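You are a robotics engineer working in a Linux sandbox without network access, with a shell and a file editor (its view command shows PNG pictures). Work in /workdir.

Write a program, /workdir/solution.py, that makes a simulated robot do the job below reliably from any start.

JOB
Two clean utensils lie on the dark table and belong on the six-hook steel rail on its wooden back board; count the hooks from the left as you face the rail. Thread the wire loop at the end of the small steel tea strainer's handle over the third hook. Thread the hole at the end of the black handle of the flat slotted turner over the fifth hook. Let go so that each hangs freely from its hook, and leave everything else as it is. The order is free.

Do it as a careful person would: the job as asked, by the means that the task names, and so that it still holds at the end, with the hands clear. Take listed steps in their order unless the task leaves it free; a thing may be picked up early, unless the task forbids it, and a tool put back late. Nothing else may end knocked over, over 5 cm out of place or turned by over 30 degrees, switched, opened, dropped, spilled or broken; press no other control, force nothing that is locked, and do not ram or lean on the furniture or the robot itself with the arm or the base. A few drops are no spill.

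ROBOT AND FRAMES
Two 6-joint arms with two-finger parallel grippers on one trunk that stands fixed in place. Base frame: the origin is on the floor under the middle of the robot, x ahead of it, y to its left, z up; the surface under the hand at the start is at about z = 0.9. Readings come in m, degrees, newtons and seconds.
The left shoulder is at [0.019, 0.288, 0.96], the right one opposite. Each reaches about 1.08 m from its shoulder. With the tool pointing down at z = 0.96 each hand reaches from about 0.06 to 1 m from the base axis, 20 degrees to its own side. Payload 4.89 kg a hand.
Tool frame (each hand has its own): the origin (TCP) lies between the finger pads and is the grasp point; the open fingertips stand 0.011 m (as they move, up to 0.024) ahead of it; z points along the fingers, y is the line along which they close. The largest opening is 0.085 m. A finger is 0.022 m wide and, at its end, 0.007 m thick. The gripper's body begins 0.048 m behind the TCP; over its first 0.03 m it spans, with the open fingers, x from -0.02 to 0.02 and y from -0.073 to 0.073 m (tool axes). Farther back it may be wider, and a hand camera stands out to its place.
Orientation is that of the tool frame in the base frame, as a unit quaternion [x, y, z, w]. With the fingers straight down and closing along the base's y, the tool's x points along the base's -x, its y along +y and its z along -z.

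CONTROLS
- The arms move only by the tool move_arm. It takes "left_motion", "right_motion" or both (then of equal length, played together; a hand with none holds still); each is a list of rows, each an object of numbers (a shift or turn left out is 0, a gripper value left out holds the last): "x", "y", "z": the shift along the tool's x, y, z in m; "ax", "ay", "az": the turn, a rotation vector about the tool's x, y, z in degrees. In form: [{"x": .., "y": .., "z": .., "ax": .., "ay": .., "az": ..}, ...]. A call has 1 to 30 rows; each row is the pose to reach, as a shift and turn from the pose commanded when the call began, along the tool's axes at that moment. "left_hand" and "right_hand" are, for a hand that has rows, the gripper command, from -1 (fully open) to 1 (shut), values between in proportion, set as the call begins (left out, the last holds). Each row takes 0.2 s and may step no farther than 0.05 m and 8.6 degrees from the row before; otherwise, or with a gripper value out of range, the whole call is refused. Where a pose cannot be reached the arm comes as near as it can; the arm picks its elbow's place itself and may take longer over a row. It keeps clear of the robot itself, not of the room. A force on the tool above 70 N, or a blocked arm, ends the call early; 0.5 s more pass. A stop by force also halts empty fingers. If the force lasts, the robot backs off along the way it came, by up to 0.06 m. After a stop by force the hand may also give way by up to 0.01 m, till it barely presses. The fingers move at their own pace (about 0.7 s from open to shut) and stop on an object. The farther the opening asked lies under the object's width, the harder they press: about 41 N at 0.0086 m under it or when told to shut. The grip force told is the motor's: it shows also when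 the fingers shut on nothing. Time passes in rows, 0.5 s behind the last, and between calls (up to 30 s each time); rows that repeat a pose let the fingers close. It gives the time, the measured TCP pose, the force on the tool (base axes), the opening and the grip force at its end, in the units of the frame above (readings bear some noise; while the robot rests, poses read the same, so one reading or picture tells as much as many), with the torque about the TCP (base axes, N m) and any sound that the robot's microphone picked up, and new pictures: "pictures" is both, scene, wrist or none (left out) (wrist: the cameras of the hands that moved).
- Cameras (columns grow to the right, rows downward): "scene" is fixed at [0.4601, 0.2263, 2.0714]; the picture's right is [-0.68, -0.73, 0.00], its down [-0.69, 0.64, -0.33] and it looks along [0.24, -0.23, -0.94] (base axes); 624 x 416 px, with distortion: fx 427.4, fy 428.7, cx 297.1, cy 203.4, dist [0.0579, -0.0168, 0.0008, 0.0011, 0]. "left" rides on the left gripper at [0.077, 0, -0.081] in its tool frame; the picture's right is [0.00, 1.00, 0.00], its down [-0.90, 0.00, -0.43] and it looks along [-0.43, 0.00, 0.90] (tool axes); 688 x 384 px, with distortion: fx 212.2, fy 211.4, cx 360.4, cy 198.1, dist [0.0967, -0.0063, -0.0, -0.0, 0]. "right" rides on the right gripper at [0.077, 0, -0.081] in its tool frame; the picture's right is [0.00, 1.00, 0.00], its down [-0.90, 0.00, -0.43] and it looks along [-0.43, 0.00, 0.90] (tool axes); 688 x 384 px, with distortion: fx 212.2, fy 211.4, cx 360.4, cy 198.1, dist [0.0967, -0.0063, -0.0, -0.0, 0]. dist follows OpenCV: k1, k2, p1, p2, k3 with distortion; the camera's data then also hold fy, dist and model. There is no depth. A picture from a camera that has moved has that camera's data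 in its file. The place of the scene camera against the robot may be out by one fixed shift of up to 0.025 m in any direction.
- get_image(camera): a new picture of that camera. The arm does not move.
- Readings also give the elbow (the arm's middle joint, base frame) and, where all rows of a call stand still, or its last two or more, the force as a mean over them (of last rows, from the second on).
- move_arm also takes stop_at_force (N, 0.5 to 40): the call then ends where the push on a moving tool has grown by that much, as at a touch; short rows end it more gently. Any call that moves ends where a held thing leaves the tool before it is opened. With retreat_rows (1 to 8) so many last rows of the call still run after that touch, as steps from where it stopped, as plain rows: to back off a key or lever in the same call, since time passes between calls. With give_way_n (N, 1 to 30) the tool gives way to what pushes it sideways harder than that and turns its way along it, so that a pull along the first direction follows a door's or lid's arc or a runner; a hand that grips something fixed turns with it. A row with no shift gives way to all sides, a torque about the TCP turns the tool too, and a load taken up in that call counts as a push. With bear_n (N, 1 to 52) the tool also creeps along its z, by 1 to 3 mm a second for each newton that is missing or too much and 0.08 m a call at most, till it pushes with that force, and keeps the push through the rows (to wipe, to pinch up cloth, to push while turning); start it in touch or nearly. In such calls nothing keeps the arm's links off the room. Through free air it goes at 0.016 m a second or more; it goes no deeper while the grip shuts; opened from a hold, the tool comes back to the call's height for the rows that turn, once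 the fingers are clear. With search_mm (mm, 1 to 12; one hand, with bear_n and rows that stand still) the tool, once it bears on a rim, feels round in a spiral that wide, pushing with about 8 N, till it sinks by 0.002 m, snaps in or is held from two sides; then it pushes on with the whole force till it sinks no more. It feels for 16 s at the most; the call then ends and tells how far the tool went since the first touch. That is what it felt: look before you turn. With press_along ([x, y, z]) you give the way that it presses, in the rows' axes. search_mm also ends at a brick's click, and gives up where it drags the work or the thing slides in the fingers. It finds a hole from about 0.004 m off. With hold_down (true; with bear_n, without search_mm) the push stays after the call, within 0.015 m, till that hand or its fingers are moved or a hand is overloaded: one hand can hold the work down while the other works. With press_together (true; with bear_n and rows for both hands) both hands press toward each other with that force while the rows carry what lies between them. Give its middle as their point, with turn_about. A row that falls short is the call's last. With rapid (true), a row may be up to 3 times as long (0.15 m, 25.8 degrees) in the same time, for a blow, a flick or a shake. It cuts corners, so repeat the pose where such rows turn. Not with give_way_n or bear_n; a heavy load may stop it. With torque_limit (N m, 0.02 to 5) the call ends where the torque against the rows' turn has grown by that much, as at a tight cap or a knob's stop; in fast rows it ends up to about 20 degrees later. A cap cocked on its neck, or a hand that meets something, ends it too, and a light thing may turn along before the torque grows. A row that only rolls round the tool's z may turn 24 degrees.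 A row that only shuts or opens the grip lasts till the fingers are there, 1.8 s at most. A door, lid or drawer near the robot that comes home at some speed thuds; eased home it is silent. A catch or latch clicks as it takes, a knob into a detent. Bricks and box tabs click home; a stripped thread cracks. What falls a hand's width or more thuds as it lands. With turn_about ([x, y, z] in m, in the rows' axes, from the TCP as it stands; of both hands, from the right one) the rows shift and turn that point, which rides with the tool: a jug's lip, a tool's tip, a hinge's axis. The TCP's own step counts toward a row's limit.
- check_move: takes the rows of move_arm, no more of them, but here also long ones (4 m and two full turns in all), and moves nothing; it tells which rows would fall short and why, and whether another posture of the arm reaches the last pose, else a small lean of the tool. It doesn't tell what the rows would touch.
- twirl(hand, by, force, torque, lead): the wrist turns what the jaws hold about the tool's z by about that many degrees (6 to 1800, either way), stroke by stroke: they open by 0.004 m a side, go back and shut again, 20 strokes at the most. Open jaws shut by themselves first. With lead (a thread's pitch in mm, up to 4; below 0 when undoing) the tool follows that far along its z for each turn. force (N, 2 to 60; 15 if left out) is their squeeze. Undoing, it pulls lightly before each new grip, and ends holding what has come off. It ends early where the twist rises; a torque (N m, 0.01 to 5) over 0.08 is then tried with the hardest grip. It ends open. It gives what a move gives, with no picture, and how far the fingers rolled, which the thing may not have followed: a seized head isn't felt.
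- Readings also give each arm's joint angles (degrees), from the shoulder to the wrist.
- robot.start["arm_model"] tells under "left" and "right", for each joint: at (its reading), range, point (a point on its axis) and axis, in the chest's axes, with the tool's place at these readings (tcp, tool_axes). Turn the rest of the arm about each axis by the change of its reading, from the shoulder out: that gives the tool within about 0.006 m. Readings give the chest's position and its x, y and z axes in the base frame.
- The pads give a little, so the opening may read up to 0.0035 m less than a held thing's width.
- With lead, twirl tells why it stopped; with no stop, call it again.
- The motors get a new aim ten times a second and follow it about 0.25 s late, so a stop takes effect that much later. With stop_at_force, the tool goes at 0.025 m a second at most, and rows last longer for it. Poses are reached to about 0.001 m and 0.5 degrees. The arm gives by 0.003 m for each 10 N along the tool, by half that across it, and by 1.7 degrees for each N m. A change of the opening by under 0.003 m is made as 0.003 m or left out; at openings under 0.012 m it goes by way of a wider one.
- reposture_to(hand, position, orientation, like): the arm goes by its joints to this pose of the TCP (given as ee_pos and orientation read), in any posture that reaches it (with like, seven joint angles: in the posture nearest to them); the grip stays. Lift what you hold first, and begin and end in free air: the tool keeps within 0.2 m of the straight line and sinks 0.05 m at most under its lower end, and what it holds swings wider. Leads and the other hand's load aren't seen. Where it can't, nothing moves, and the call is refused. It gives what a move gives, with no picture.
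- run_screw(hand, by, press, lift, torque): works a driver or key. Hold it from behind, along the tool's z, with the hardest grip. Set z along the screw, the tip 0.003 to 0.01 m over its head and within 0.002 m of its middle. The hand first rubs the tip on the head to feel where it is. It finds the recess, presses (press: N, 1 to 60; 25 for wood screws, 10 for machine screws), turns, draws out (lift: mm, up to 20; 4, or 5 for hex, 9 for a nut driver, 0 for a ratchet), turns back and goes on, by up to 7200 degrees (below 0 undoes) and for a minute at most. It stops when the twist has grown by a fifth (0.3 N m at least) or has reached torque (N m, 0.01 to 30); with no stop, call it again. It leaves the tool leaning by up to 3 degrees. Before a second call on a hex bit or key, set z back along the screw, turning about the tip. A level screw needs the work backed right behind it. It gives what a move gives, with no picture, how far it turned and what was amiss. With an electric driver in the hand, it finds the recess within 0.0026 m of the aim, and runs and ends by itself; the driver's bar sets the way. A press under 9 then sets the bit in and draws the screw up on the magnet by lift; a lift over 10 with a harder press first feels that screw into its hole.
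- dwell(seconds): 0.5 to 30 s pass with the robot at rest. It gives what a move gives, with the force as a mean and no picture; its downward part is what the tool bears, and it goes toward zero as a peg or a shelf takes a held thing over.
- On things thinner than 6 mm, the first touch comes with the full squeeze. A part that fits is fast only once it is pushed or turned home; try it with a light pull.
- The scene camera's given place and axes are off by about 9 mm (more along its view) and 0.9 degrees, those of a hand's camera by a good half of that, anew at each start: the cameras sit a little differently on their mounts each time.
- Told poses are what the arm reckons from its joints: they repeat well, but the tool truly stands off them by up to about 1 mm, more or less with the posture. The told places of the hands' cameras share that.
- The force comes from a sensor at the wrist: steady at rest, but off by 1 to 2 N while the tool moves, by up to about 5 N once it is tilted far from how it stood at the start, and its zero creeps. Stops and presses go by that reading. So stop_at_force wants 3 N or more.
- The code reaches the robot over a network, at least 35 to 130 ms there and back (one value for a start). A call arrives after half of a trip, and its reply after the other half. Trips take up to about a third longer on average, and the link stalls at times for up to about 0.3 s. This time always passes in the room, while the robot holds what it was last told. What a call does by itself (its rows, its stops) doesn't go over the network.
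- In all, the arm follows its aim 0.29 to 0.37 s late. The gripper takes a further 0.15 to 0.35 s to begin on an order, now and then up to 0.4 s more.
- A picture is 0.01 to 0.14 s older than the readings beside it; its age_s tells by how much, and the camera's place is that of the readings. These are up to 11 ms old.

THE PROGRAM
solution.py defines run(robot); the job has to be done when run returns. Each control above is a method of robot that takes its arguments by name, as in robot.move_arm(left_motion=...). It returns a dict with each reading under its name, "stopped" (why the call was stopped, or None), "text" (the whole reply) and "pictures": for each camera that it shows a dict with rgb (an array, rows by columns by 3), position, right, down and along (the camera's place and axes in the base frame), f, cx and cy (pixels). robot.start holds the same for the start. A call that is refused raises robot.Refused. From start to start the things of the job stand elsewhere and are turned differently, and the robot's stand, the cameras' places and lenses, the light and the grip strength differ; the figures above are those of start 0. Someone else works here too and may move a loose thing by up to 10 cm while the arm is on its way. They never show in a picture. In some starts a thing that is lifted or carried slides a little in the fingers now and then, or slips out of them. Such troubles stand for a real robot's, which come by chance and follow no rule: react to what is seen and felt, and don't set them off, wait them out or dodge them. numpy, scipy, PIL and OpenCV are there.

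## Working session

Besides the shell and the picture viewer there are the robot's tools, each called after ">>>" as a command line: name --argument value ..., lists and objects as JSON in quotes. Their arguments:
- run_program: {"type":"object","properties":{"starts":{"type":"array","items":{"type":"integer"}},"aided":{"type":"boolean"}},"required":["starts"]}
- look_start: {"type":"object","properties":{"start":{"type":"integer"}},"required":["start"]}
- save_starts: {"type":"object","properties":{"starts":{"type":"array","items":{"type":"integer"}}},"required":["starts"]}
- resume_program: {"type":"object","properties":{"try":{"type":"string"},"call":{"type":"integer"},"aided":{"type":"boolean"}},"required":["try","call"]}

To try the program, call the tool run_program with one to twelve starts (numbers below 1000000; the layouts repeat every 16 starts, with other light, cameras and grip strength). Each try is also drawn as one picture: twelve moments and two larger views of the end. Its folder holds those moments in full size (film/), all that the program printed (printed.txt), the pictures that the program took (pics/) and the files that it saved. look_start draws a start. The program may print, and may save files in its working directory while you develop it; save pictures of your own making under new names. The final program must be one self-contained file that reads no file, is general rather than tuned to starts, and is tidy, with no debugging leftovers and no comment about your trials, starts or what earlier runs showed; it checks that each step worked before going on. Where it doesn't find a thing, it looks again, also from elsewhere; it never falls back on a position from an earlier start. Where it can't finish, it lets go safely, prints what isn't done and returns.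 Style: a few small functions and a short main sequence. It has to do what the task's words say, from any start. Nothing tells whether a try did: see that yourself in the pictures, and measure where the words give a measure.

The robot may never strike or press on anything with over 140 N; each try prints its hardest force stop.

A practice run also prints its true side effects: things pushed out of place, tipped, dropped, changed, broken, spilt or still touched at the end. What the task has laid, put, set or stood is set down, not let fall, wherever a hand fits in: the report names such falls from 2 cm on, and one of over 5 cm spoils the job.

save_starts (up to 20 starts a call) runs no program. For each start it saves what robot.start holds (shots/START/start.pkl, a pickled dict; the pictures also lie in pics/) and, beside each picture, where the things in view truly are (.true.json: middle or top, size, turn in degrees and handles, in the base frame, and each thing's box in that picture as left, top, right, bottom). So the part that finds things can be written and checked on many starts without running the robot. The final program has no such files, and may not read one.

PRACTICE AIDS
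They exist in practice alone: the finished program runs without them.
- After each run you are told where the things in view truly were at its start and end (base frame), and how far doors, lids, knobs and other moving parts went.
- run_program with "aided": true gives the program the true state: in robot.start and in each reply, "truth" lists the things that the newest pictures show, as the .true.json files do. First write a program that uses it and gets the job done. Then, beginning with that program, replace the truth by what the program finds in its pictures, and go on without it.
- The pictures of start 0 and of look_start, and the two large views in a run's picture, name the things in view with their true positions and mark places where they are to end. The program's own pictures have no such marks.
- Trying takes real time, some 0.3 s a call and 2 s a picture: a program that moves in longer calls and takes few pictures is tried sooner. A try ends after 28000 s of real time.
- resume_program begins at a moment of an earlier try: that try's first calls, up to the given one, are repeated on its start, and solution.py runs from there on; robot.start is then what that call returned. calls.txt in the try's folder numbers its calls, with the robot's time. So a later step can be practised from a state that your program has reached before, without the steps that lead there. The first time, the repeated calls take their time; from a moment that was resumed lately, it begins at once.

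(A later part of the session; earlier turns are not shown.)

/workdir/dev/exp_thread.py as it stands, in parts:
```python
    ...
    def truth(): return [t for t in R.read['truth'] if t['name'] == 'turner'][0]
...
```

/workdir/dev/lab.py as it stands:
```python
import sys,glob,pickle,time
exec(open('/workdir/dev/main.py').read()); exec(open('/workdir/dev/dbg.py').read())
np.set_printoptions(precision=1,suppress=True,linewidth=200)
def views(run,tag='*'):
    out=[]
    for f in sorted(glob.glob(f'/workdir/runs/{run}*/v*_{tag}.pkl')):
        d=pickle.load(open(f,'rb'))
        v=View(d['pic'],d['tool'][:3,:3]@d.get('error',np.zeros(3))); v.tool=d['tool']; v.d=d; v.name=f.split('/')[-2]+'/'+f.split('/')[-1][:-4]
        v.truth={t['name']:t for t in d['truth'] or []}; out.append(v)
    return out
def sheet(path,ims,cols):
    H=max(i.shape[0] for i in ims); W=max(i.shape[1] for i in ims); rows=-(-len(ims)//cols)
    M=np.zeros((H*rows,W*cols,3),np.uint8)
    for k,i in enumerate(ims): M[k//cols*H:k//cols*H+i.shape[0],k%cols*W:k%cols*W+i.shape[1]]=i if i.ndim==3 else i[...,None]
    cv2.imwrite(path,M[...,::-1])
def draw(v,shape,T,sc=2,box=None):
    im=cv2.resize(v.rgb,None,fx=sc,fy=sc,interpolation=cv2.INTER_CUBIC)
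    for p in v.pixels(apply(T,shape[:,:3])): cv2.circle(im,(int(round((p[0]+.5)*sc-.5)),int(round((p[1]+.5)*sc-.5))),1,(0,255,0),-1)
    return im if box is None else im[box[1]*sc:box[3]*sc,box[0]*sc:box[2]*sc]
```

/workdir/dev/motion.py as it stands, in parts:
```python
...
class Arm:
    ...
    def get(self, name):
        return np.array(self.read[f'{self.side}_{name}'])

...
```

>>> run_program --starts '[1,2,3,4]' --aided true

```text
start 1: the program ran to its end; ended at 957 s after 564 calls; force stops 0; side effects: none; picture: runs/020_start1/film.png
truly, at the start (base frame, m): tea strainer middle [0.294, -0.087, 0.924], turned -148.0 degrees; third utensil rail hook top [0.81, 0.154, 1.365], turned -87.0 degrees; turner middle [0.374, 0.282, 0.91], turned -45.0 degrees; fifth utensil rail hook top [0.821, -0.046, 1.365], turned -87.0 degrees; vinegar bottle cap middle [0.381, -0.35, 1.043], turned -79.0 degrees; topping jar clasp middle [0.771, -0.18, 1.621], turned to 0.0 degrees (shut 0.0, open 100.0)
truly, at the end (base frame, m): tea strainer middle [0.799, 0.153, 1.274], turned -2.0 degrees; third utensil rail hook top [0.81, 0.154, 1.365], turned -87.0 degrees; turner middle [0.716, 0.019, 0.943], turned 147.0 degrees; fifth utensil rail hook top [0.821, -0.046, 1.365], turned -87.0 degrees; tomato middle [0.717, 0.04, 0.928]; beet dressing pump knob middle [0.801, -0.157, 1.157], slid to -0.0 (shut 0.0, open 0.04); tomato middle [0.713, 0.146, 0.926]; beet dressing pump middle [0.701, -0.163, 1.003], turned -87.0 degrees; oil bottle cap middle [0.387, -0.46, 1.063], turned -85.0 degrees; slotted spoon middle [0.805, 0.254, 1.207], turned 176.0 degrees; tomato middle [0.707, 0.239, 0.926]; vinegar bottle cap middle [0.381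, -0.35, 1.043], turned -79.0 degrees; dressing jar lid middle [0.362, -0.222, 0.984], turned -97.0 degrees; dressing jar middle [0.362, -0.222, 0.944], turned -97.0 degrees; oil bottle middle [0.387, -0.46, 0.984], turned -85.0 degrees; vinaigrette pump knob middle [0.812, -0.347, 1.157], slid to -0.0 (shut 0.0, open 0.04)
truly, parts that move: topping jar clasp turns from 0 (shut) to 100 (open) degrees: 0 at the start, 0 to 0 on the way, 0 at the end; dressing mixer head slides from 0 (shut) to 128 (open) mm: 0 at the start, 0 to 0 on the way, 0 at the end; topping jar clasp turns from 0 (shut) to 100 (open) degrees: 0 at the start, 0 to 0 on the way, 0 at the end; topping jar clasp turns from 0 (shut) to 100 (open) degrees: 0 at the start, 0 to 0 on the way, 0 at the end; topping jar clasp turns from 0 (shut) to 100 (open) degrees: 0 at the start, 0 to 0 on the way, 0 at the end; topping jar lid turns from 0 (shut) to 125 (open) degrees: -0 at the start, -0 to -0 on the way, -0 at the end; topping jar lid turns from 0 (shut) to 125 (open) degrees: -0 at the start, -0 to -0 on the way, -0 at the end; topping jar lid turns from 0 (shut) to 125 (open) degrees: -0 at the start, -0 to -0 on the way, -0 at the end
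1
spot [ 60.6 -50.1 16.5 9.1 -11.3 -53.7] 0.24242274
spot [ 47.2 4.1 12.7 -0.1 -12.3 0.8] 0.28981885
spot [ 18.2 -44.5 4.5 1.1 -12.3 -6.5] 0.44521677
spot [-470.6 146.1 -133.5 15. -9.7 -88.4] 0.4148755
spot [-142.2 -284. -40.8 -26. -3.6 153.2] 0.24517095
spot [ 4.8 2.9 0.7 0.4 -12.3 -2.4] 0.6210819
spot [ 63.2 -54. 17.2 9.1 -11.3 -53.7] 0.23391362
spot [ 47.2 4. 12.7 -0.2 -12.3 0.9] 0.191319
spot [ 21.1 -40.9 5.3 0.9 -12.3 -5.6] 0.51713264
spot [-469.7 145.9 -133.3 14.9 -9.7 -87.6] 0.41067696
spot [-139.5 -286.8 -40.1 -26. -3.7 152.9] 0.24162357
spot [ 4.9 3.4 0.7 0.4 -12.3 -2.4] 0.6241965
Setback with the slotted turner: it does not lie still.
spot [ 50.1 -8.4 13.5 0.9 -12.3 -5.6] 0.20087391
spot [ 19.8 -46.1 4.9 1.6 -12.2 -9.2] 0.49964023
spot [-470.8 142.4 -133.6 14.9 -9.7 -88. ] 0.3996913
spot [-140.2 -285.5 -40.2 -26. -3.7 153. ] 0.25871974
spot [ 4.3 3.1 0.6 0.4 -12.3 -2.5] 0.630296
spot [ 61.9 -52. 16.8 9.1 -11.3 -53.7] 0.24441692
spot [ 46.9 5.6 12.6 -0.2 -12.3 1.3] 0.23717308
spot [ 21. -42.9 5.3 1. -12.3 -5.9] 0.5131225
spot [-470.3 146.4 -133.5 15. -9.7 -88.1] 0.4089428
spot [-137.4 -287.8 -39.5 -25.9 -3.7 152.8] 0.26908454
spot [ 5.1 3.2 0.8 0.4 -12.3 -2.3] 0.60110956
spot [ 63.6 -54.7 17.3 9.1 -11.3 -53.9] 0.24990179
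spot [ 47.4 3.1 12.7 -0.1 -12.3 0.7] 0.2446802
spot [ 20.6 -45.1 5.1 1.5 -12.2 -8.8] 0.5062994
spot [-470.4 149. -133.5 14.9 -9.7 -87.6] 0.41896623
spot [-139.4 -288.2 -40. -25.9 -3.7 152.6] 0.26499325
spot [ 4.6 3.2 0.6 0.4 -12.3 -2.4] 0.64467263
spot [ 63.8 -54.4 17.4 9.1 -11.3 -53.6] 0.20267874
spot [ 47.4 3.8 12.7 -0.2 -12.3 0.9] 0.23034963
spot [ 21.1 -42.3 5.3 1. -12.3 -5.7] 0.5169375
spot [-470.2 142.4 -133.4 15.1 -9.6 -88.8] 0.41107634
spot [-149.6 -282.1 -42.9 -26. -3.7 153.1] 0.2613713
spot [ 4.6 2.9 0.6 0.4 -12.3 -2.5] 0.60481936
spot [ 62.6 -52.6 17. 9.1 -11.3 -53.5] 0.21868487
spot [ 46.9 3.9 12.6 -0.1 -12.3 0.8] 0.23977332
spot [ 21. -42.5 5.3 1. -12.3 -6. ] 0.5173989
spot [-471. 146.1 -133.7 15. -9.7 -88.5] 0.4111405
spot [-138.9 -285.8 -39.9 -26. -3.7 153. ] 0.25869408
spot [ 4.8 2.6 0.7 0.4 -12.3 -2.5] 0.6339646
spot [ 62.4 -52.8 17. 9.1 -11.3 -53.6] 0.2191398
spot [ 47.5 4.5 12.8 -0.2 -12.3 1. ] 0.22619222
spot [ 18.8 -49.1 4.7 1.6 -12.2 -9.5] 0.47594225
spot [-470.7 146.3 -133.6 14.9 -9.7 -88. ] 0.4259593
spot [-139.6 -286.9 -40.1 -25.9 -3.7 152.7] 0.25504038
spot [ 4.6 2.9 0.7 0.4 -12.3 -2.5] 0.6343609
Setback with the slotted turner: it does not lie still.
Not done: the slotted turner does not hang on hook 5.

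start 2: the program ran to its end; ended at 629 s after 250 calls; force stops 0; side effects: none; picture: runs/020_start2/film.png
truly, at the start (base frame, m): tea strainer middle [0.41, -0.094, 0.924], turned 148.0 degrees; third utensil rail hook top [0.889, 0.128, 1.365], turned -90.0 degrees; turner middle [0.471, 0.294, 0.91], turned 108.0 degrees; fifth utensil rail hook top [0.889, -0.072, 1.365], turned -90.0 degrees
truly, at the end (base frame, m): tea strainer middle [0.41, -0.098, 0.924], turned 148.0 degrees; third utensil rail hook top [0.889, 0.128, 1.365], turned -90.0 degrees; turner middle [0.471, 0.294, 0.91], turned 108.0 degrees; fifth utensil rail hook top [0.889, -0.072, 1.365], turned -90.0 degrees; oil bottle cap middle [0.435, -0.464, 1.063], turned -88.0 degrees; tomato middle [0.791, 0.125, 0.926]; vinegar bottle cap middle [0.434, -0.354, 1.043], turned -82.0 degrees; bread roll middle [0.685, 0.377, 0.923]; tomato middle [0.79, 0.219, 0.926]; tomato middle [0.792, 0.025, 0.926]; slotted spoon middle [0.889, 0.228, 1.207], turned 173.0 degrees; oil bottle middle [0.435, -0.464, 0.984], turned -88.0 degrees; dressing jar lid middle [0.424, -0.224, 0.984], turned -99.0 degrees; dressing jar middle [0.424, -0.224, 0.944], turned -99.0 degrees; napkins drawer middle [0.495, 0.132, 0.705], slid to -0.0 (shut 0.0, open 0.334); vinegar bottle middle [0.434, -0.354, 0.974], turned -82.0 degrees
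truly, parts that move: topping jar clasp turns from 0 (shut) to 100 (open) degrees: 0 at the start, 0 to 0 on the way, 0 at the end; topping jar clasp turns from 0 (shut) to 100 (open) degrees: 0 at the start, 0 to 0 on the way, 0 at the end; topping jar clasp turns from 0 (shut) to 100 (open) degrees: 0 at the start, 0 to 0 on the way, 0 at the end; topping jar lid turns from 0 (shut) to 125 (open) degrees: -0 at the start, -0 to -0 on the way, -0 at the end; topping jar lid turns from 0 (shut) to 125 (open) degrees: -0 at the start, -0 to -0 on the way, -0 at the end; topping jar lid turns from 0 (shut) to 125 (open) degrees: -0 at the start, -0 to -0 on the way, -0 at the end; topping jar clasp turns from 0 (shut) to 100 (open) degrees: 0 at the start, 0 to 0 on the way, 0 at the end; topping jar clasp turns from 0 (shut) to 100 (open) degrees: 0 at the start, 0 to 0 on the way, 0 at the end
.9 0. 94.1 108.9 90.6 -175.7] [-0.6 -0.7 -1.1] None
Setback with the tea strainer: the arm fell short.
spot [ 3.7 1.3 -0.3 -0. -0. 0.5] 1.0279354
spot [-226.4 -184.4 -14.3 -10.3 0. 168.4] 0.26625758
spot [ 3.5 1.9 -0.3 -0. -0. 0.6] 1.0248368
spot [-226.1 -184.6 -14.3 -10.3 -0. 168.4] 0.25408897
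spot [ 3.5 1.6 -0.3 -0. -0. 0.5] 1.0358133
spot [-225.7 -185. -14.3 -10.3 -0. 168.5] 0.25314054
spot [ 3.4 1.6 -0.3 -0. -0. 0.6] 1.0109718
spot [-226.4 -184.8 -14.3 -10.3 0. 168.5] 0.26286495
spot [ 3.7 1.5 -0.3 -0. -0. 0.5] 1.0018085
spot [-228.1 -184.4 -14.5 -10.3 0. 168.6] 0.22552867
spot [ 3.2 1.8 -0.3 -0. -0. 0.6] 1.0304277
Setback with the slotted turner: it does not lie still.
spot [ 2.8 2.6 0.2 -0.3 -0. 1.1] 0.8499086
spot [-2.2 2.2 -1.1 -0.3 -0. 1.2] 0.9945218
touch -3.2
width 18.0
! 355.6 (array([0. , 0.2, 0.1]), array([ 0.7, 0.1, -0.9])) [ 35.1 4.2 0. 94.1 108.2 91.1 -175.1] [-0.4 -0.2 -1.1] None
Setback with the tea strainer: the arm fell short.
spot [ 3.6 1.6 -0.3 -0. 0. 0.6] 1.021292
spot [-225.8 -184.7 -14.3 -10.3 0. 168.5] 0.26050803
spot [ 3.3 1.5 -0.3 -0. -0. 0.6] 1.0178446
spot [-225.2 -185.3 -14.3 -10.3 0. 168.5] 0.24432416
spot [ 3.6 1.6 -0.3 -0. -0. 0.6] 1.0258299
spot [-226.6 -184.8 -14.4 -10.3 0. 168.5] 0.24552949
spot [ 3.8 1.6 -0.3 -0. -0. 0.5] 1.0145011
spot [-225.8 -185. -14.3 -10.3 0. 168.4] 0.26062393
spot [ 3.4 1.5 -0.3 -0. -0. 0.5] 1.0156891
spot [-227. -184.5 -14.4 -10.3 -0. 168.5] 0.24836464
spot [ 3.9 1.5 -0.3 -0. -0. 0.5] 1.0150094
Setback with the slotted turner: it does not lie still.
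spot [ 2.3 1.8 0.1 -0.2 0. 1. ] 0.85656327
spot [-2.8 1.7 -1.2 -0.2 -0. 0.9] 0.98587126
touch -3.3
width 18.0
! 506.6 (array([0. , 0.2, 0.1]), array([ 0.5, 0.1, -0.9])) [ 35.1 4.1 0. 94.2 108.3 90.9 -175.4] [ 0.2 0. -1.5] None
Setback with the tea strainer: the arm fell short.
spot [ 3.7 1.5 -0.3 -0. -0. 0.5] 1.0209343
spot [-226.6 -184.6 -14.4 -10.3 0. 168.4] 0.2534088
spot [ 3.4 1.6 -0.3 -0. -0. 0.5] 1.0271907
spot [-226. -184.6 -14.3 -10.3 0. 168.4] 0.26588508
spot [ 3.2 1.5 -0.3 -0. -0. 0.5] 1.0405086
spot [-227.3 -184.4 -14.4 -10.3 -0. 168.4] 0.23979965
spot [ 3.6 1.9 -0.3 -0. -0. 0.6] 1.0255691
spot [-227.3 -184.8 -14.4 -10.3 0. 168.5] 0.25718608
spot [ 3.2 1.6 -0.3 -0. -0. 0.6] 1.0191984
spot [-228.3 -184.1 -14.5 -10.3 0. 168.5] 0.24440669
spot [ 3.3 1.5 -0.3 -0. -0. 0.5] 1.0302951
Setback with the slotted turner: it does not lie still.
Not done: the tea strainer does not hang on hook 3.
Not done: the slotted turner does not hang on hook 5.

start 3: the program ran to its end; ended at 413 s after 316 calls; force stops 0; side effects: none; picture: runs/020_start3/film.png
truly, at the start (base frame, m): tea strainer middle [0.375, 0.051, 0.924], turned -117.0 degrees; third utensil rail hook top [0.895, 0.094, 1.365], turned -95.0 degrees; turner middle [0.61, 0.114, 0.91], turned 98.0 degrees; fifth utensil rail hook top [0.878, -0.105, 1.365], turned -95.0 degrees
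truly, at the end (base frame, m): tea strainer middle [0.886, 0.095, 1.274], turned -14.0 degrees; third utensil rail hook top [0.895, 0.094, 1.365], turned -95.0 degrees; turner middle [0.882, -0.105, 1.206], turned -16.0 degrees; fifth utensil rail hook top [0.878, -0.105, 1.365], turned -95.0 degrees; oil bottle cap middle [0.391, -0.456, 1.063], turned -93.0 degrees; vinegar bottle cap middle [0.401, -0.346, 1.043], turned -87.0 degrees; oil bottle middle [0.391, -0.456, 0.984], turned -93.0 degrees; dressing mixer head middle [0.667, -0.639, 1.22], slid to 0.0 (shut 0.0, open 0.128); bread roll middle [0.714, 0.36, 0.923]; tomato middle [0.797, 0.1, 0.926]; slotted spoon middle [0.904, 0.194, 1.207], turned 168.0 degrees; tomato middle [0.805, 0.193, 0.926]; mixing cup middle [0.378, -0.615, 0.953], turned 85.0 degrees; dressing jar lid middle [0.401, -0.216, 0.984], turned -104.0 degrees; vinegar bottle middle [0.401, -0.346, 0.974], turned -87.0 degrees; tomato middle [0.79, 0.0, 0.926]
truly, parts that move: dressing mixer head slides from 0 (shut) to 128 (open) mm: 0 at the start, 0 to 0 on the way, 0 at the end; topping jar clasp turns from 0 (shut) to 100 (open) degrees: 0 at the start, 0 to 0 on the way, 0 at the end; topping jar clasp turns from 0 (shut) to 100 (open) degrees: 0 at the start, 0 to 0 on the way, 0 at the end; topping jar lid turns from 0 (shut) to 125 (open) degrees: -0 at the start, -0 to -0 on the way, -0 at the end; topping jar clasp turns from 0 (shut) to 100 (open) degrees: 0 at the start, 0 to 0 on the way, 0 at the end; topping jar clasp turns from 0 (shut) to 100 (open) degrees: 0 at the start, 0 to 0 on the way, 0 at the end; topping jar clasp turns from 0 (shut) to 100 (open) degrees: 0 at the start, 0 to 0 on the way, 0 at the end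; beet dressing pump knob slides from 0 (shut) to 40 (open) mm: -0 at the start, -0 to -0 on the way, -0 at the end
[-25.8 0.6 -2.9 12.3 -17.2 -2. ] 0.90001905 slid [-23.8 0.4 -1.8 0. -17.9 -0. ]
hook [-1.7 0.2 -0.1 0. 0. 0.8] 0.97460914
not threaded [[-6.9 0. 9.8 35. 0.3 -0.4 0.2] [-6.1 -0.1 8.8 35. 0.1 -0.4 0.5] [-5.3 -0.3 7.9 35. 0.2 -0.2 0.4] [-4.6 -0.4 6.9 35. -0.1 -0.2 0.5] [-4. -0.5 5.8 35. -0. -0.2 0.4] [-3.3 -0.6 4.8 35. 0.1 -0.1 0.3] [-2.5 -0.7 3.7 35. -0.1 -0.3 0.5] [-1.9 -0.8 2.6 35. -0.1 -0.2 0.2] [-1.1 -0.9 1.4 35. 0. -0. -0. ] [-0.3 -1. 0.2 35. -0.1 -0.2 0.5] [ 0.4 -1. -0.8 35. -0.1 -0. 0.3] [ 1.1 -1.1 -1.9 35. -0.1 -0.4 0.6] [ 1.8 -1.2 -2.9 35. 0. -0.8 0.4] [ 2.5 -1.5 -4. 35. -0.1 0. 0.4] [ 2.9 -1.4 -4.6 35. 0.4 0.3 2.6] [ 3.1 -1.3 -4.4 35. 0.7 0.5 2.6] [ 3.2 -1.2 -4.6 35. -0.7 0.3 2. ] [ 3.2 -1.2 -4.6 35. -0.3 -0.1 3.2] [ 2.8 -1.2 -4.3 35. 0.1 -0.3 1.5] [ 3.2 -1.4 -5.1 35. -0.2 -0.7 2.8] [ 2.9 -1.7 -4.9 35. -0. 0.4 2.8] [ 2.9 -1.4 -4.7 35. -0.2 0.6 2.5] [ 3. -1.4 -4.8 35. 0.3 -0.7 2.1] [ 3.3 -1.5 -5. 35. 0.2 0.5 2.6] [ 3.5 -1.3 -4.9 35. -0.4 0.2 3.4] [ 3. -1.2 -4.5 35. -0.4 -0. 2.4] [ 3.1 -1.4 -4.5 35. 0.8 -0.5 2.7] [ 3.4 -1.5 -4.6 35. -0.3 0.4 1.7] [ 3.6 -1.4 -5. 35. -0.3 -0.4 3.2] [ 3.5 -1.5 -4.6 35. 1.3 0.4 2.8] [ 3.8 -1.5 -4.5 35. -0.3 -0.3 1.9] [ 4. -1.5 -4.9 35. -0.1 -0.4 3.3] [ 3.7 -1.6 -4.3 35. 0.3 0.1 3.8] [ 3.8 -1.6 -4.2 35. 0.3 0.1 0.6] [ 4.1 -1.6 -4.6 35. 0.8 -0.3 2.9] [ 4.2 -1.8 -4.2 35. 0.8 -0.2 3.4] [ 4.2 -1.9 -4.1 35. 1.4 -0. 2.2] [ 4.8 -2.1 -4.1 35. 1. 0. 2.3] [ 4.7 -2.2 -4. 35. -0.4 -0.6 2. ] [ 4.7 -2.5 -4.4 35. -0.2 0.7 2.5]]
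eye [-36.9 1.8 -11.8 11.9 5.9 0.6] 0.9660545 slid [-3.5 -0.4 -2.8 -0. 6.7 -0. ]
eye [-0.7 -1. -0.6 12. 1.5 -0.7] 1.0369374 slid [33. 0.1 7.4 0. 2.9 -0. ]
hook [-1.3 0. 0.2 0. 0. 0.8] 0.97835904
threaded 52 steps, entry from [-6.9 0. 9.8] to [ 1.6 1.6 -6.7] maxF [3.4 0.5 1.9]; end [ 11.8 1.6 -18.1] maxF [3.4 1.4 2. ] pull True [-5.5 0.2 -2.1]
hangs [-2.8 0.9 8.1 -0.9 1.5 1.3] 1.1128788
spot [ 0.2 -9.7 -0.5 0.1 0. -1.9] 0.3118553
spot [ 0.6 3.2 -0.5 -0. 0. 0.7] 1.1511856
spot [ 0.6 0.7 -0.5 -0. -0. 0.5] 0.86884844
touch -2.8
width 8.8
eye [-0.9 -0.5 2.9 6.3 -2. 0.1] 1.4129317 slid [-1.5 0.5 3. 0. -2.1 0. ]
eye [-0.5 0.6 3.2 6.1 -2.4 0.6] 1.4498084 slid [-1.3 0.5 2.9 -0. -2.3 0. ]
hook [-1.2 -0. -0.4 0. 0. 0.8] 0.98906386
threaded 37 steps, entry from [-2.5 0. 11.7] to [ 2.3 1.8 -6.1] maxF [0.5 0.9 0.5]; end [ 11.9 0.6 -18.5] maxF [2. 1. 2.1] pull True [ 0.1 -0.1 -0.1]
settle [[-1.5 4. -2.4] [ 0.2 3.9 -2.4] [-0.9 4.3 -4.1] [-0.8 3.7 -2.9] [-0.8 4. -2.5] [-0.6 3.8 -3. ]]
hangs [ 0.9 0.2 -2.6 -1.9 -0.1 0.6] 1.0041242

start 4: the program ran to its end; ended at 294 s after 191 calls; force stops 0; side effects: none; picture: runs/020_start4/film.png
truly, at the start (base frame, m): tea strainer middle [0.304, 0.219, 0.924], turned 89.0 degrees; third utensil rail hook top [0.829, 0.147, 1.365], turned -86.0 degrees; turner middle [0.534, 0.094, 0.91], turned 74.0 degrees; fifth utensil rail hook top [0.841, -0.053, 1.365], turned -86.0 degrees; vinegar bottle cap middle [0.405, -0.361, 1.043], turned -79.0 degrees; oil bottle cap middle [0.412, -0.471, 1.063], turned -85.0 degrees; dressing jar lid middle [0.386, -0.232, 0.984], turned -95.0 degrees; vinegar bottle middle [0.405, -0.361, 0.974], turned -79.0 degrees; dressing jar middle [0.386, -0.232, 0.944], turned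 -95.0 degrees; vinaigrette pump knob middle [0.835, -0.354, 1.157], slid to -0.0 (shut 0.0, open 0.04); oil bottle middle [0.412, -0.471, 0.984], turned -85.0 degrees; beet dressing pump knob middle [0.823, -0.164, 1.157], slid to -0.0 (shut 0.0, open 0.04); dressing mixer head middle [0.712, -0.612, 1.22], slid to 0.0 (shut 0.0, open 0.128); vinaigrette pump middle [0.735, -0.36, 1.003], turned -86.0 degrees; beet dressing pump middle [0.723, -0.17, 1.003], turned -86.0 degrees; dressing mixer spindle middle [0.696, -0.613, 1.085], turned to 0.0 degrees (shut 0.0, open 360.0)
truly, at the end (base frame, m): tea strainer middle [0.818, 0.146, 1.274], turned 1.0 degrees; third utensil rail hook top [0.829, 0.147, 1.365], turned -86.0 degrees; turner middle [0.845, -0.052, 1.206], turned 15.0 degrees; fifth utensil rail hook top [0.841, -0.053, 1.365], turned -86.0 degrees; oil bottle cap middle [0.412, -0.471, 1.063], turned -85.0 degrees; vinegar bottle cap middle [0.405, -0.361, 1.043], turned -79.0 degrees; slotted spoon middle [0.823, 0.247, 1.207], turned 176.0 degrees; tomato middle [0.731, 0.138, 0.926]; tomato middle [0.725, 0.232, 0.926]; bread roll middle [0.611, 0.384, 0.923]; tomato middle [0.738, 0.038, 0.926]; whisk middle [0.817, 0.34, 1.222], turned 96.0 degrees; oil bottle middle [0.412, -0.471, 0.984], turned -85.0 degrees; vinegar bottle middle [0.405, -0.361, 0.974], turned -79.0 degrees; mixing cup middle [0.422, -0.631, 0.953], turned 94.0 degrees; dressing jar lid middle [0.386, -0.232, 0.984], turned -95.0 degrees
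truly, parts that move: vinaigrette pump knob slides from 0 (shut) to 40 (open) mm: -0 at the start, -0 to -0 on the way, -0 at the end; beet dressing pump knob slides from 0 (shut) to 40 (open) mm: -0 at the start, -0 to -0 on the way, -0 at the end; dressing mixer head slides from 0 (shut) to 128 (open) mm: 0 at the start, 0 to 0 on the way, 0 at the end; dressing mixer spindle turns from 0 (shut) to 360 (open) degrees: 0 at the start, 0 to 0 on the way, 0 at the end; topping jar clasp turns from 0 (shut) to 100 (open) degrees: 0 at the start, 0 to 0 on the way, 0 at the end; topping jar clasp turns from 0 (shut) to 100 (open) degrees: 0 at the start, 0 to 0 on the way, 0 at the end; topping jar clasp turns from 0 (shut) to 100 (open) degrees: 0 at the start, 0 to 0 on the way, 0 at the end; topping jar lid turns from 0 (shut) to 125 (open) degrees: -0 at the start, -0 to -0 on the way, -0 at the end
pads [ 1.3 -1.1 -6.6] 0.9069908
rail [-1.9 -0.8 -0.2 0. 0. -0.3] 0.7208228 [ 2 68 40 76 73 80 82 -3]
spot [ 73.7 227.9 17.9 2.1 -0. -8.4] 0.42202207
spot [ 170.9 474.1 42.1 30.8 0. -123.4] 0.32111222
spot [ 0.3 1. -0.4 -0.1 -0. 0.4] 1.0037196
spot [-0.8 1.7 -0.7 -0. -0. 0.1] 0.94687474
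touch -3.5
width 17.7
eye [-0.2 1.9 -0.2 15.6 1.5 1.2] 1.0568007 slid [ 0.7 0.6 1.9 0. -0.1 0. ]
eye [-19.6 1.6 -2.9 14.6 -7.1 -0.9] 0.9443049 slid [-18.7 0.3 -2.1 0. -7.4 0. ]
hook [-2. 1.2 0.3 0. 0. -0.3] 0.95307183
threaded 57 steps, entry from [-6.9 0. 9.8] to [ 2.1 1.7 -6.8] maxF [2.5 0.9 2.5]; end [ 11.5 0.8 -16.8] maxF [4.7 1.4 2.7] pull True [-5.9 0.4 -2.9]
hangs [-1.6 0.8 10.5 -0.1 0.9 0.6] 1.0392351
spot [ 1.7 0.3 -0.4 0. -0. -0. ] 1.0474062
spot [ 0.3 0.3 -0.5 0. -0. -0.1] 0.84764385
touch -2.7
width 8.7
eye [-1.3 0.4 3.6 7.2 -2.3 0.1] 1.3812233 slid [-0.9 0.3 4.7 -0. -2.8 0. ]
eye [-0.3 0.2 4.1 7.2 -2.7 0.2] 1.3836279 slid [-0.9 0.3 4.5 -0. -3.1 0. ]
hook [-1. 1.8 0.7 0. 0. -0.3] 0.9362994
threaded 33 steps, entry from [-2.5 0. 11.7] to [ 0. -0.3 -6.6] maxF [0.8 1. 0.7]; end [ 12. -1.4 -20.9] maxF [1.9 1. 1.3] pull True [ 0.7 0.3 -0.7]
settle [[-3.7 1.3 8.8] [-3.5 1. 8.2] [-4. 1.1 8.3] [-3.7 1.1 8.2] [-3.8 0.1 6.4] [-4.4 0.9 7.3]]
hangs [ 0.7 -0.3 -2.9 -1.3 -0.4 -0.2] 1.0238479
```

```bash
cd /workdir; head -c 3500 runs/020_start1/printed.txt; echo; echo ======; head -c 2000 runs/020_start2/printed.txt; echo =====; cut -c1-250 runs/020_start3/printed.txt | head -20
```

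```text
pads [ 4.6 -3.5 4. ] 0.8951561
rail [-4.3 -3.1 2.2 0. 0. -0.5] 0.6717351 [ 3 62 29 76 69 74 74 -3]
spot [171.2 296.6 42.2 -24.4 0. 97.8] 0.37385696
spot [ 473.7 107.1 117.6 43.2 -0. -173.3] 0.28265634
spot [-4.5 -6.3 -1.6 0.3 -0. -1. ] 0.8346863
spot [-1.2 2.6 -0.8 -0.1 -0. 0.6] 0.822635
touch -3.8
width 17.5
lost 60.0 0.0 42] left joints allow a turn about the tool's z of: [110.0, -230.0] chest position: [-0.0, 0.0002, 0.9599] chest axes: [[1.0, 0.0, 0.0001], [0.0, 1.0, -0.0001], [-0.0001, 0.0001, 1.0]] heard: thud stopped in row 12 (left hand): the held thing left the tool; the commanded pose is now the measured one
! 60.0 (array([0., 0., 0.]), array([-37.9, -2.7, 89.9])) [ 23.8 6.4 0. 74. 70.7 103.5 -59.6] [0.3 0.4 0.1] stopped in row 12 (left hand): the held thing left the tool; the commanded pose is now the measured one
Setback with the tea strainer: stopped in row 12 (left hand): the held thing left the tool; the commanded pose is now the measured one.
spot [-1.3 0.8 -0.6 -0. 0. 0.4] 0.5121416
spot [-696.7 -152. -43.1 -8.4 -0. 137.7] 0.3747188
spot [-1.6 0.6 -0.6 -0. -0. 0.4] 0.7227808
spot [-2.6 2.3 -0.7 -0. -0. 0.6] 0.7934848
touch -2.7
width 8.9
lost 96.3 0.0 ow: [-0.0529, -0.271, 1.342] left joints allow a turn about the tool's z of: [140.0, -200.0] chest position: [0.0001, 0.0001, 0.9599] chest axes: [[1.0, 0.0, 0.0], [0.0, 1.0, 0.0], [0.0, 0.0, 1.0]] stopped in row 7 (left hand): the held thing left the tool; the commanded pose is now the measured one
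! 96.3 (array([-0., -0., 0.]), array([ 0.1, -0.2, -0. ])) [ 12.7 -1. 0. 112.1 80.6 107.4 -27.2] [-0.7 -1.4 -1.5] stopped in row 7 (left hand): the held thing left the tool; the commanded pose is now the measured one
Setback with the slotted turner: stopped in row 7 (left hand): the held thing left the tool; the commanded pose is now the measured one.
spot [ 31.8 147.5 7.4 -12.1 -0. 48.4] 0.38006467
spot [ 73.1 -218.7 17.7 -31.3 0. 125.5] 0.27713564
spot [ 38.6 150. 9.1 -11.1 0. 44.3] 0.4738462
spot [ 34.6 136.9 8.1 -9.7 0. 38.8] 0.44374824
spot [ 4.1 -295.7 0.5 9.3 0. -37.2] 0.2765764
spot [ 243.6 -177.6 60.2 -31.5 0. 126.4] 0.28473958
spot [-149.1 -128.8 -37.7 29.9 0. -119.8] 0.2888743
Setback with the tea strainer: it was not found on the table.
spot [-1.7 1.2 -0.6 -0. -0. 0.4] 0.46402532
spot [-711.8 -133.2 -44. -8.4 -0. 137.1] 0.3451796
spot [-1.5 0.5 -0.6 -0. -0. 0.4] 0.7005865
spot [-2.5 2.5 -0.7 -0. -0. 0.6] 0.780396
touch -2.7
width 8.9
eye [-3.7 -0.2 6.2 7.2 -3.6 0.2] 1.3098979 slid [-7.8 0.4 4.5 0. -6.7 -0. ]
eye [-2.8 -0. 6. 7.3 -4.8 0.2] 1.371079 slid [-7.7 0.2 3.9 0. -7.7 0. ]
hook [-5.7 3.2 3.7 0. 0. -0.5] 0.8300996
threaded 42 steps, entry from [-2.5 0. 11.7] to [-1.7 -4. -6.3] maxF [0.5 1. 1.1]; end [ 11.9 -9.3 -26.2] maxF [0.5 1. 1.1] pull False [-10.3 -0. -6.1]
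not threaded []
eye [1.1 0.1 4.8 7.2 1.7 0.8] 1.2355107 slid [-4.3 -0.1 16.2 0. -3. 0. ]
eye [ 1.2 -0.6 3.7 7.1 0.7 0.2] 1.2569937 slid [-4.6 -0.4 15.7 0. -4.6 0. ]
hook [-4.1 2.5 2.7 0. 0. -0.5] 0.94141185
threaded 41 steps, entry from [-2.5 0. 11.7] to [-3.4 -5.8 -6.3] maxF [0.5 1.6 0.5]; end [ 11.1 -14.8 -29.1] maxF [0.6 1.6 0.6] pull False [-10.8 -0. -5.3]
not threaded []
eye [ 5.1 8.8 -26.6 7.6 -13. -0.7] 1.015626 slid [ 7.1 6.2 -14.7 -0. -20.8 0. ]
eye [ 1.4 -0.6 2.9 6.9 0.8 -0.1] 1.0481881 slid [-0.8 1. 15.1 0. -7.2 -0. ]
hook [-3.8 2.3 3.3 0. 0. -0.5] 0.8238931
lost 373.9 0.0 0.271, 1.342] left joints allow a turn about the tool's z of: [340.0, 0.0] chest position: [0.0001, 0.0001, 0.9599] chest
======
pads [-1.4 3.8 -6.3] 0.88810337
rail [-0.9 -1.2 1.1 0. 0. 0.1] 0.6716655 [ 7 59 16 67 64 78 77 -2]
spot [ 2.1 0.4 0. 0.1 -0. -0.3] 0.82118255
spot [-2. 1. -1. -0.1 -0. 0.4] 0.9841386
touch -3.1
width 17.7
! 51.3 (array([0. , 0.2, 0.1]), array([ 0.2, 0.2, -0.8])) [ 35.8 4.8 0. 94.4 109.1 90.7 -175.3] [ 0.3 0. -0.6] None
Setback with the tea strainer: the arm fell short.
spot [ 3.3 1.5 -0.3 -0. -0. 0.6] 1.0467007
spot [-225.8 -184.7 -14.3 -10.3 0. 168.4] 0.26209876
spot [ 3.7 1.7 -0.3 -0. 0. 0.6] 1.0159252
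spot [-225.8 -184.8 -14.3 -10.3 0. 168.5] 0.25909337
spot [ 3.4 1.5 -0.3 -0. -0. 0.5] 1.0289654
spot [-225.8 -184.6 -14.3 -10.3 0. 168.4] 0.26685092
spot [ 3.1 1.5 -0.3 -0. 0. 0.5] 1.0408654
spot [-226.4 -184.9 -14.3 -10.3 0. 168.4] 0.25417933
spot [ 3.5 1.6 -0.3 -0. -0. 0.5] 1.0285077
spot [-225.1 -185.1 -14.3 -10.3 0. 168.5] 0.2585728
spot [ 3.4 1.8 -0.3 -0. -0. 0.6] 1.0332103
Setback with the slotted turner: it does not lie still.
spot [ 1.6 0.1 -0.1 0.2 -0. -0.6] 0.82337433
spot [-2.1 0.9 -1. -0.1 0. 0.3] 0.9769693
touch -3.0
width 17.7
! 203.3 (array([0. , 0.2, 0.1]), array([ 0.1, -0.1, -0.5])) [ 35.6 4.9 0. 94.1 108.9 90.6 -175.7] [-0.6 -0.7 -1.1] None
Setback with the tea strainer: the arm fell short.
spot [ 3.7 1.3 -0.3 -0. -0. 0.5] 1.0279354
spot [-226.4 -184.4 -14.3 -10.3 0. 168.4] 0.26625758
spot [ 3.5 1.9 -0.3 -0. -0. 0.6] 1.0248368
spot [-226.1 -184.6 -14.3 -10.3 -0. 168.4] 0.25408897
spot [ 3.5 1.6 -0.3 -0. -0. 0.5] 1.0358133
spot [-225.7 -185. -14.3 -10.3 -0. 168.5] 0.25314054
spot [ 3.4 1.6 -0.3 -0. -0. 0.6] 1.0109718
spot [-226.4 -184.8 -14.3 -10.3 0. 168.5] 0.26286495
spot [ 3.7 1.5 -0.3 -0. -0. 0.5] 1.0018085
spot [-228.1 -184.4 -14.5 -10.3 0. 168.6] 0.22552867
spot [ 3.2 1.8 -0.3 -0. -0. 0.6] 1.0304277
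Setback with the slotted turner: it does not lie still.
spot [ 2.8 2.6 0.2 -0.3 -0. 1.1] 0.8499086
spot [-2.2 2.2 -1.1 -0.3 -0. 1.2] 0.9945218
touch -3.2
width 18.0
! 355.6 (array([0. , 0.2, 0.1]), array([ 0.7, 0.1, -0.9])) [ 35.1 4.2 0. 94.1 108.2=====
pads [ 1.9 0.5 -8.3] 0.9103605
rail [0.2 0.3 1.3 0. 0. 0.8] 0.6822342 [12 62 23 70 64 82 77 -4]
spot [-0.3 -2.1 -0.6 -0. -0. 0.1] 0.9046269
spot [-2.3 0.2 -1.1 -0. -0. 0.2] 0.94089645
touch -3.6
width 17.5
eye [-33.6 2.1 -7.8 12.3 -1.6 0.1] 0.9508963 slid [-31.4 0.6 -6.9 0. -2.3 -0. ]
eye [-25.8 0.6 -2.9 12.3 -17.2 -2. ] 0.90001905 slid [-23.8 0.4 -1.8 0. -17.9 -0. ]
hook [-1.7 0.2 -0.1 0. 0. 0.8] 0.97460914
not threaded [[-6.9 0. 9.8 35. 0.3 -0.4 0.2] [-6.1 -0.1 8.8 35. 0.1 -0.4 0.5] [-5.3 -0.3 7.9 35. 0.2 -0.2 0.4] [-4.6 -0.4 6.9 35. -0.1 -0.2 0.5] [-4. -0.5 5.8 35. -0. -0.2 0.4] [-3.3 -0.6 4.8 35. 0.1 -0.1 0.3] [-2.5 -0.7 3.7 35. -0.1 -0.3 0.5] [-1.9 
eye [-36.9 1.8 -11.8 11.9 5.9 0.6] 0.9660545 slid [-3.5 -0.4 -2.8 -0. 6.7 -0. ]
eye [-0.7 -1. -0.6 12. 1.5 -0.7] 1.0369374 slid [33. 0.1 7.4 0. 2.9 -0. ]
hook [-1.3 0. 0.2 0. 0. 0.8] 0.97835904
threaded 52 steps, entry from [-6.9 0. 9.8] to [ 1.6 1.6 -6.7] maxF [3.4 0.5 1.9]; end [ 11.8 1.6 -18.1] maxF [3.4 1.4 2. ] pull True [-5.5 0.2 -2.1]
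hangs [-2.8 0.9 8.1 -0.9 1.5 1.3] 1.1128788
spot [ 0.2 -9.7 -0.5 0.1 0. -1.9] 0.3118553
spot [ 0.6 3.2 -0.5 -0. 0. 0.7] 1.1511856
spot [ 0.6 0.7 -0.5 -0. -0. 0.5] 0.86884844
touch -2.8
width 8.8
```

View /workdir/runs/020_start1/film.png

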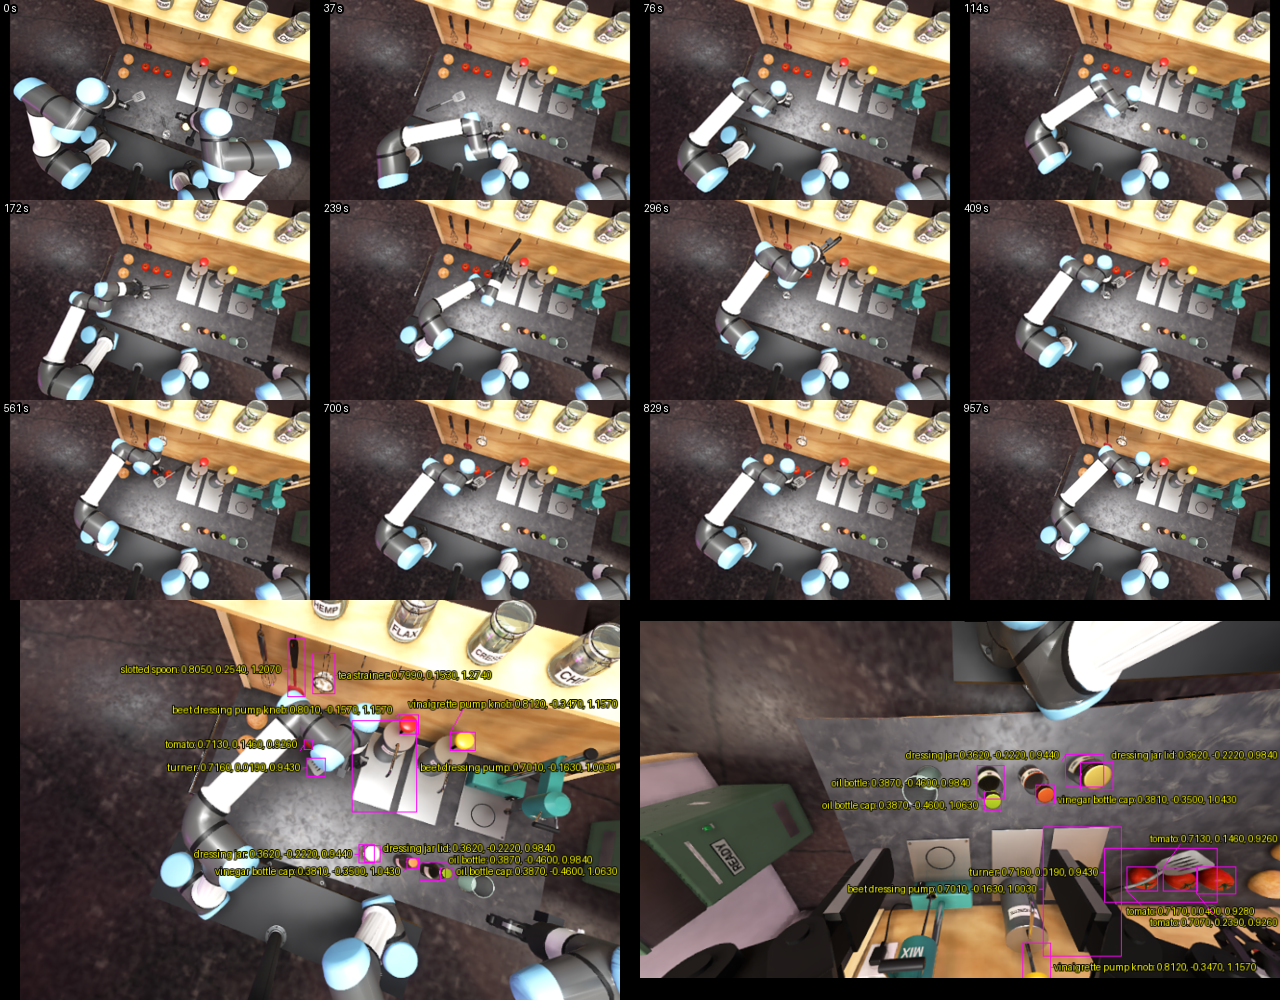

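```bash
cd /workdir; sed -n 44,75p runs/020_start1/printed.txt | cut -c1-330; ls runs/020_start1 | head -40; ls -la --time-style=full-iso runs/020_start*/printed.txt; nproc; sed -n 1,60p runs/020_start1/calls.txt | cut -c1-160
```

```text
not threaded []
eye [ 5.1 8.8 -26.6 7.6 -13. -0.7] 1.015626 slid [ 7.1 6.2 -14.7 -0. -20.8 0. ]
eye [ 1.4 -0.6 2.9 6.9 0.8 -0.1] 1.0481881 slid [-0.8 1. 15.1 0. -7.2 -0. ]
hook [-3.8 2.3 3.3 0. 0. -0.5] 0.8238931
lost 373.9 0.0 0.271, 1.342] left joints allow a turn about the tool's z of: [340.0, 0.0] chest position: [0.0001, 0.0001, 0.9599] chest axes: [[1.0, 0.0, 0.0], [0.0, 1.0, 0.0], [0.0, 0.0, 1.0]] heard: thud, thud stopped in row 1 (left hand): the held thing left the tool; the commanded pose is now the measured one
! 373.9 (array([ 0., -0., -0.]), array([-0.1, -0.4, -0.1])) [ 24.3 20.9 0. 49.6 107.8 95.6 167.9] [2.7 2.9 2.1] stopped in row 1 (left hand): the held thing left the tool; the commanded pose is now the measured one
not threaded [[ -2.5 0. 11.7 12. -0.3 -2.3 -0.5] [ -3. -1.4 8.6 12. -0.3 -2.2 -0.2] [ -3.5 -2.7 5.6 12. -0.2 -1.9 -0. ] [ -3.9 -3.9 2.8 12. -0.5 -1.8 -0.3] [ -4.2 -4.9 -0.2 12. -0.3 -1.9 -0.2] [ -4.6 -6.1 -3.1 12. -0.2 -2. -0. ] [ -5. -7.3 -5.9 12. -0.1 -1.9 -0.6] [ -5.4 -8.5 -8.8 15. -0.2 -2.2 -0.4] [ -5.5 -9.8 -11.9 21. 0. -1.
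eye [-192.5 -55.1 438.8 7.2 -38.9 0.6] 0.2493961 slid [-19.4 -12.4 -20.1 0. -13.4 -0. ]
eye [-207.7 17.7 471.9 7.5 -8.5 2.4] 0.20862485 slid [-19.8 -4.3 3.5 -0. 17.9 -0. ]
hook [-2.8 1.7 2.2 0. 0. -0.5] 0.6084291
Setback with the slotted turner: its eye or the hook does not show.
spot [ 54.2 -42.8 13. -34.7 0. 139.4] 0.30756304
spot [-2.2 -0.4 -1.1 0.1 0. -0.2] 0.8597768
spot [-0.2 2.6 -0.6 -0.2 0. 0.8] 0.74386793
touch -3.5
width 17.5
eye [-1.2 -1.3 2. 14.6 5.3 0.5] 1.06513 slid [-1.2 -0.1 7.2 -0. 0.7 -0. ]
eye [-33.1 -0.1 -2.4 13.8 -5.3 -1.3] 0.8941156 slid [-32.8 -0.1 -1. -0. -8. -0. ]
hook [-4.7 0.9 1.6 0. 0. -0.5] 0.91622984
threaded 58 steps, entry from [-6.9 0. 9.8] to [ 3.1 0.3 -6.7] maxF [2.4 2. 2.8]; end [ 11.7 -0. -18.9] maxF [4.3 2. 3. ] pull True [-5.7 0.5 -3.1]
hangs [-4.4 0.6 10.9 -1. 1.9 0.4] 0.8436731
spot [ 47.4 1.9 12.7 -0.1 -12.3 0.5] 0.24763069
spot [ 19.3 -46.6 4.8 1.6 -12.2 -9.3] 0.49596664
spot [-471.3 146.7 -133.7 15. -9.7 -88.5] 0.42116344
spot [-141.2 -284.6 -40.5 -26. -3.6 153.1] 0.26540202
spot [ 4.1 3.1 0.5 0.4 -12.3 -2.5] 0.57270086
spot [ 63. -54. 17.1 9.1 -11.3 -53.9] 0.2165726
spot [ 47.8 4.9 12.8 -0.2 -12.3 1.1] 0.23873246
spot [ 19.8 -49. 4.9 1.6 -12.2 -9.3] 0.46951443
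spot [-469.9 147. -133.3 14.8 -9.7 -87.5] 0.43100235
spot [-143.1 -287. -41.1 -25.9 -3.7 152.6] 0.23737758
spot [ 4.5 3. 0.6 0.4 -12.3 -2.5] 0.6450179
calls.txt
film
film.png
pics
printed.txt
solution.py
v001_calibrate.pkl
v002_find_rail.pkl
v003_find_rail.pkl
v004_find_rail.pkl
v005_find.pkl
v006_find.pkl
v007_find.pkl
v008_hover.pkl
v009_find.pkl
v010_find.pkl
v011_find.pkl
v012_hover.pkl
v013_find.pkl
v014_find.pkl
v015_find.pkl
v016_find.pkl
v017_find.pkl
v018_find.pkl
v019_find.pkl
v020_find.pkl
v021_find.pkl
v022_find.pkl
v023_hover.pkl
v024_sight.pkl
v025_sight.pkl
v026_sight.pkl
v027_sight.pkl
v028_sight.pkl
v029_sight.pkl
v030_sight.pkl
v031_sight.pkl
v032_find.pkl
v033_find.pkl
v034_hover.pkl
-rw-r--r-- 1 agent agent 8702 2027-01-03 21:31:38.304682448 +0000 runs/020_start1/printed.txt
-rw-r--r-- 1 agent agent 3625 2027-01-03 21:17:40.279606953 +0000 runs/020_start2/printed.txt
-rw-r--r-- 1 agent agent 2790 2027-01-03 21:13:02.423595234 +0000 runs/020_start3/printed.txt
-rw-r--r-- 1 agent agent 1292 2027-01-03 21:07:54.595582250 +0000 runs/020_start4/printed.txt
2
1 3.9 s move_arm
2 6.4 s move_arm
3 6.5 s get_image
4 9.4 s move_arm
5 9.6 s get_image
6 12.1 s move_arm
7 12.2 s get_image
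8 14.5 s move_arm
9 14.6 s get_image
10 20.2 s move_arm
11 22.7 s move_arm
12 22.8 s get_image
13 25.6 s move_arm
14 25.6 s get_image
15 29.4 s move_arm
16 29.4 s get_image
17 31.0 s move_arm
18 36.7 s move_arm
19 38.9 s move_arm
20 39.0 s get_image
21 41.5 s move_arm
22 44.0 s move_arm
23 47.3 s move_arm
24 48.2 s move_arm
25 51.0 s move_arm
26 53.7 s move_arm
27 57.0 s move_arm
28 60.0 s move_arm
29 62.8 s move_arm
30 64.1 s move_arm
31 68.4 s move_arm
32 68.5 s get_image
33 71.5 s move_arm
34 71.7 s get_image
35 75.7 s move_arm
36 75.8 s get_image
37 77.6 s move_arm
38 80.8 s move_arm
39 82.9 s move_arm
40 83.0 s get_image
41 85.2 s move_arm
42 87.8 s move_arm
43 90.8 s move_arm
44 91.7 s move_arm
45 94.5 s move_arm
46 96.3 s move_arm
47 98.8 s move_arm
48 100.7 s move_arm
49 104.2 s move_arm
50 104.3 s get_image
51 107.2 s move_arm
52 107.3 s get_image
53 111.1 s move_arm
54 111.2 s get_image
55 114.5 s move_arm
56 114.6 s get_image
57 118.0 s move_arm
58 118.1 s get_image
59 122.6 s move_arm
60 122.7 s get_image
```

```bash
cd /workdir/dev; grep "not threaded \[\[" ../runs/020_start1/printed.txt | tr ']' '\n' | head -30; python3 - <<'EOF'
from lab import *
vs=views('020_start1','sight')
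sheet('/workdir/view/a.png',[v.rgb for v in vs[:6]],2)
for v in vs[:6]:
    t=v.truth.get('turner'); print(v.name, v.d['w'], t)
EOF
```

```text
not threaded [[ -2.5 0. 11.7 12. -0.3 -2.3 -0.5
 [ -3. -1.4 8.6 12. -0.3 -2.2 -0.2
 [ -3.5 -2.7 5.6 12. -0.2 -1.9 -0. 
 [ -3.9 -3.9 2.8 12. -0.5 -1.8 -0.3
 [ -4.2 -4.9 -0.2 12. -0.3 -1.9 -0.2
 [ -4.6 -6.1 -3.1 12. -0.2 -2. -0. 
 [ -5. -7.3 -5.9 12. -0.1 -1.9 -0.6
 [ -5.4 -8.5 -8.8 15. -0.2 -2.2 -0.4
 [ -5.5 -9.8 -11.9 21. 0. -1.9 0.3


020_start1/v024_sight 0.0089 {'name': 'turner', 'centre': [0.644, 0.005, 1.362], 'size': [0.327, 0.077, 0.019], 'yaw': 146.0, 'tilt': 18, 'foot_top_z': [1.303, 1.421], 'handles': [[0.728, -0.051, 1.391]]}
020_start1/v025_sight 0.0089 {'name': 'turner', 'centre': [0.682, 0.065, 1.371], 'size': [0.327, 0.077, 0.019], 'yaw': 146.0, 'tilt': 18, 'foot_top_z': [1.312, 1.43], 'handles': [[0.766, 0.008, 1.4]]}
020_start1/v026_sight 0.0084 {'name': 'turner', 'centre': [0.643, 0.012, 1.372], 'size': [0.327, 0.077, 0.019], 'yaw': 146.0, 'tilt': 20, 'foot_top_z': [1.306, 1.437], 'handles': [[0.726, -0.045, 1.404]]}
020_start1/v027_sight 0.0084 {'name': 'turner', 'centre': [0.68, 0.071, 1.379], 'size': [0.327, 0.077, 0.019], 'yaw': 146.0, 'tilt': 20, 'foot_top_z': [1.314, 1.444], 'handles': [[0.763, 0.015, 1.412]]}
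020_start1/v028_sight 0.0084 {'name': 'turner', 'centre': [0.651, 0.009, 1.364], 'size': [0.327, 0.077, 0.019], 'yaw': 146.0, 'tilt': 22, 'foot_top_z': [1.291, 1.436], 'handles': [[0.732, -0.046, 1.401]]}
020_start1/v029_sight 0.0084 {'name': 'turner', 'centre': [0.688, 0.068, 1.372], 'size': [0.327, 0.077, 0.019], 'yaw': 146.0, 'tilt': 22, 'foot_top_z': [1.3, 1.445], 'handles': [[0.769, 0.013, 1.41]]}
```

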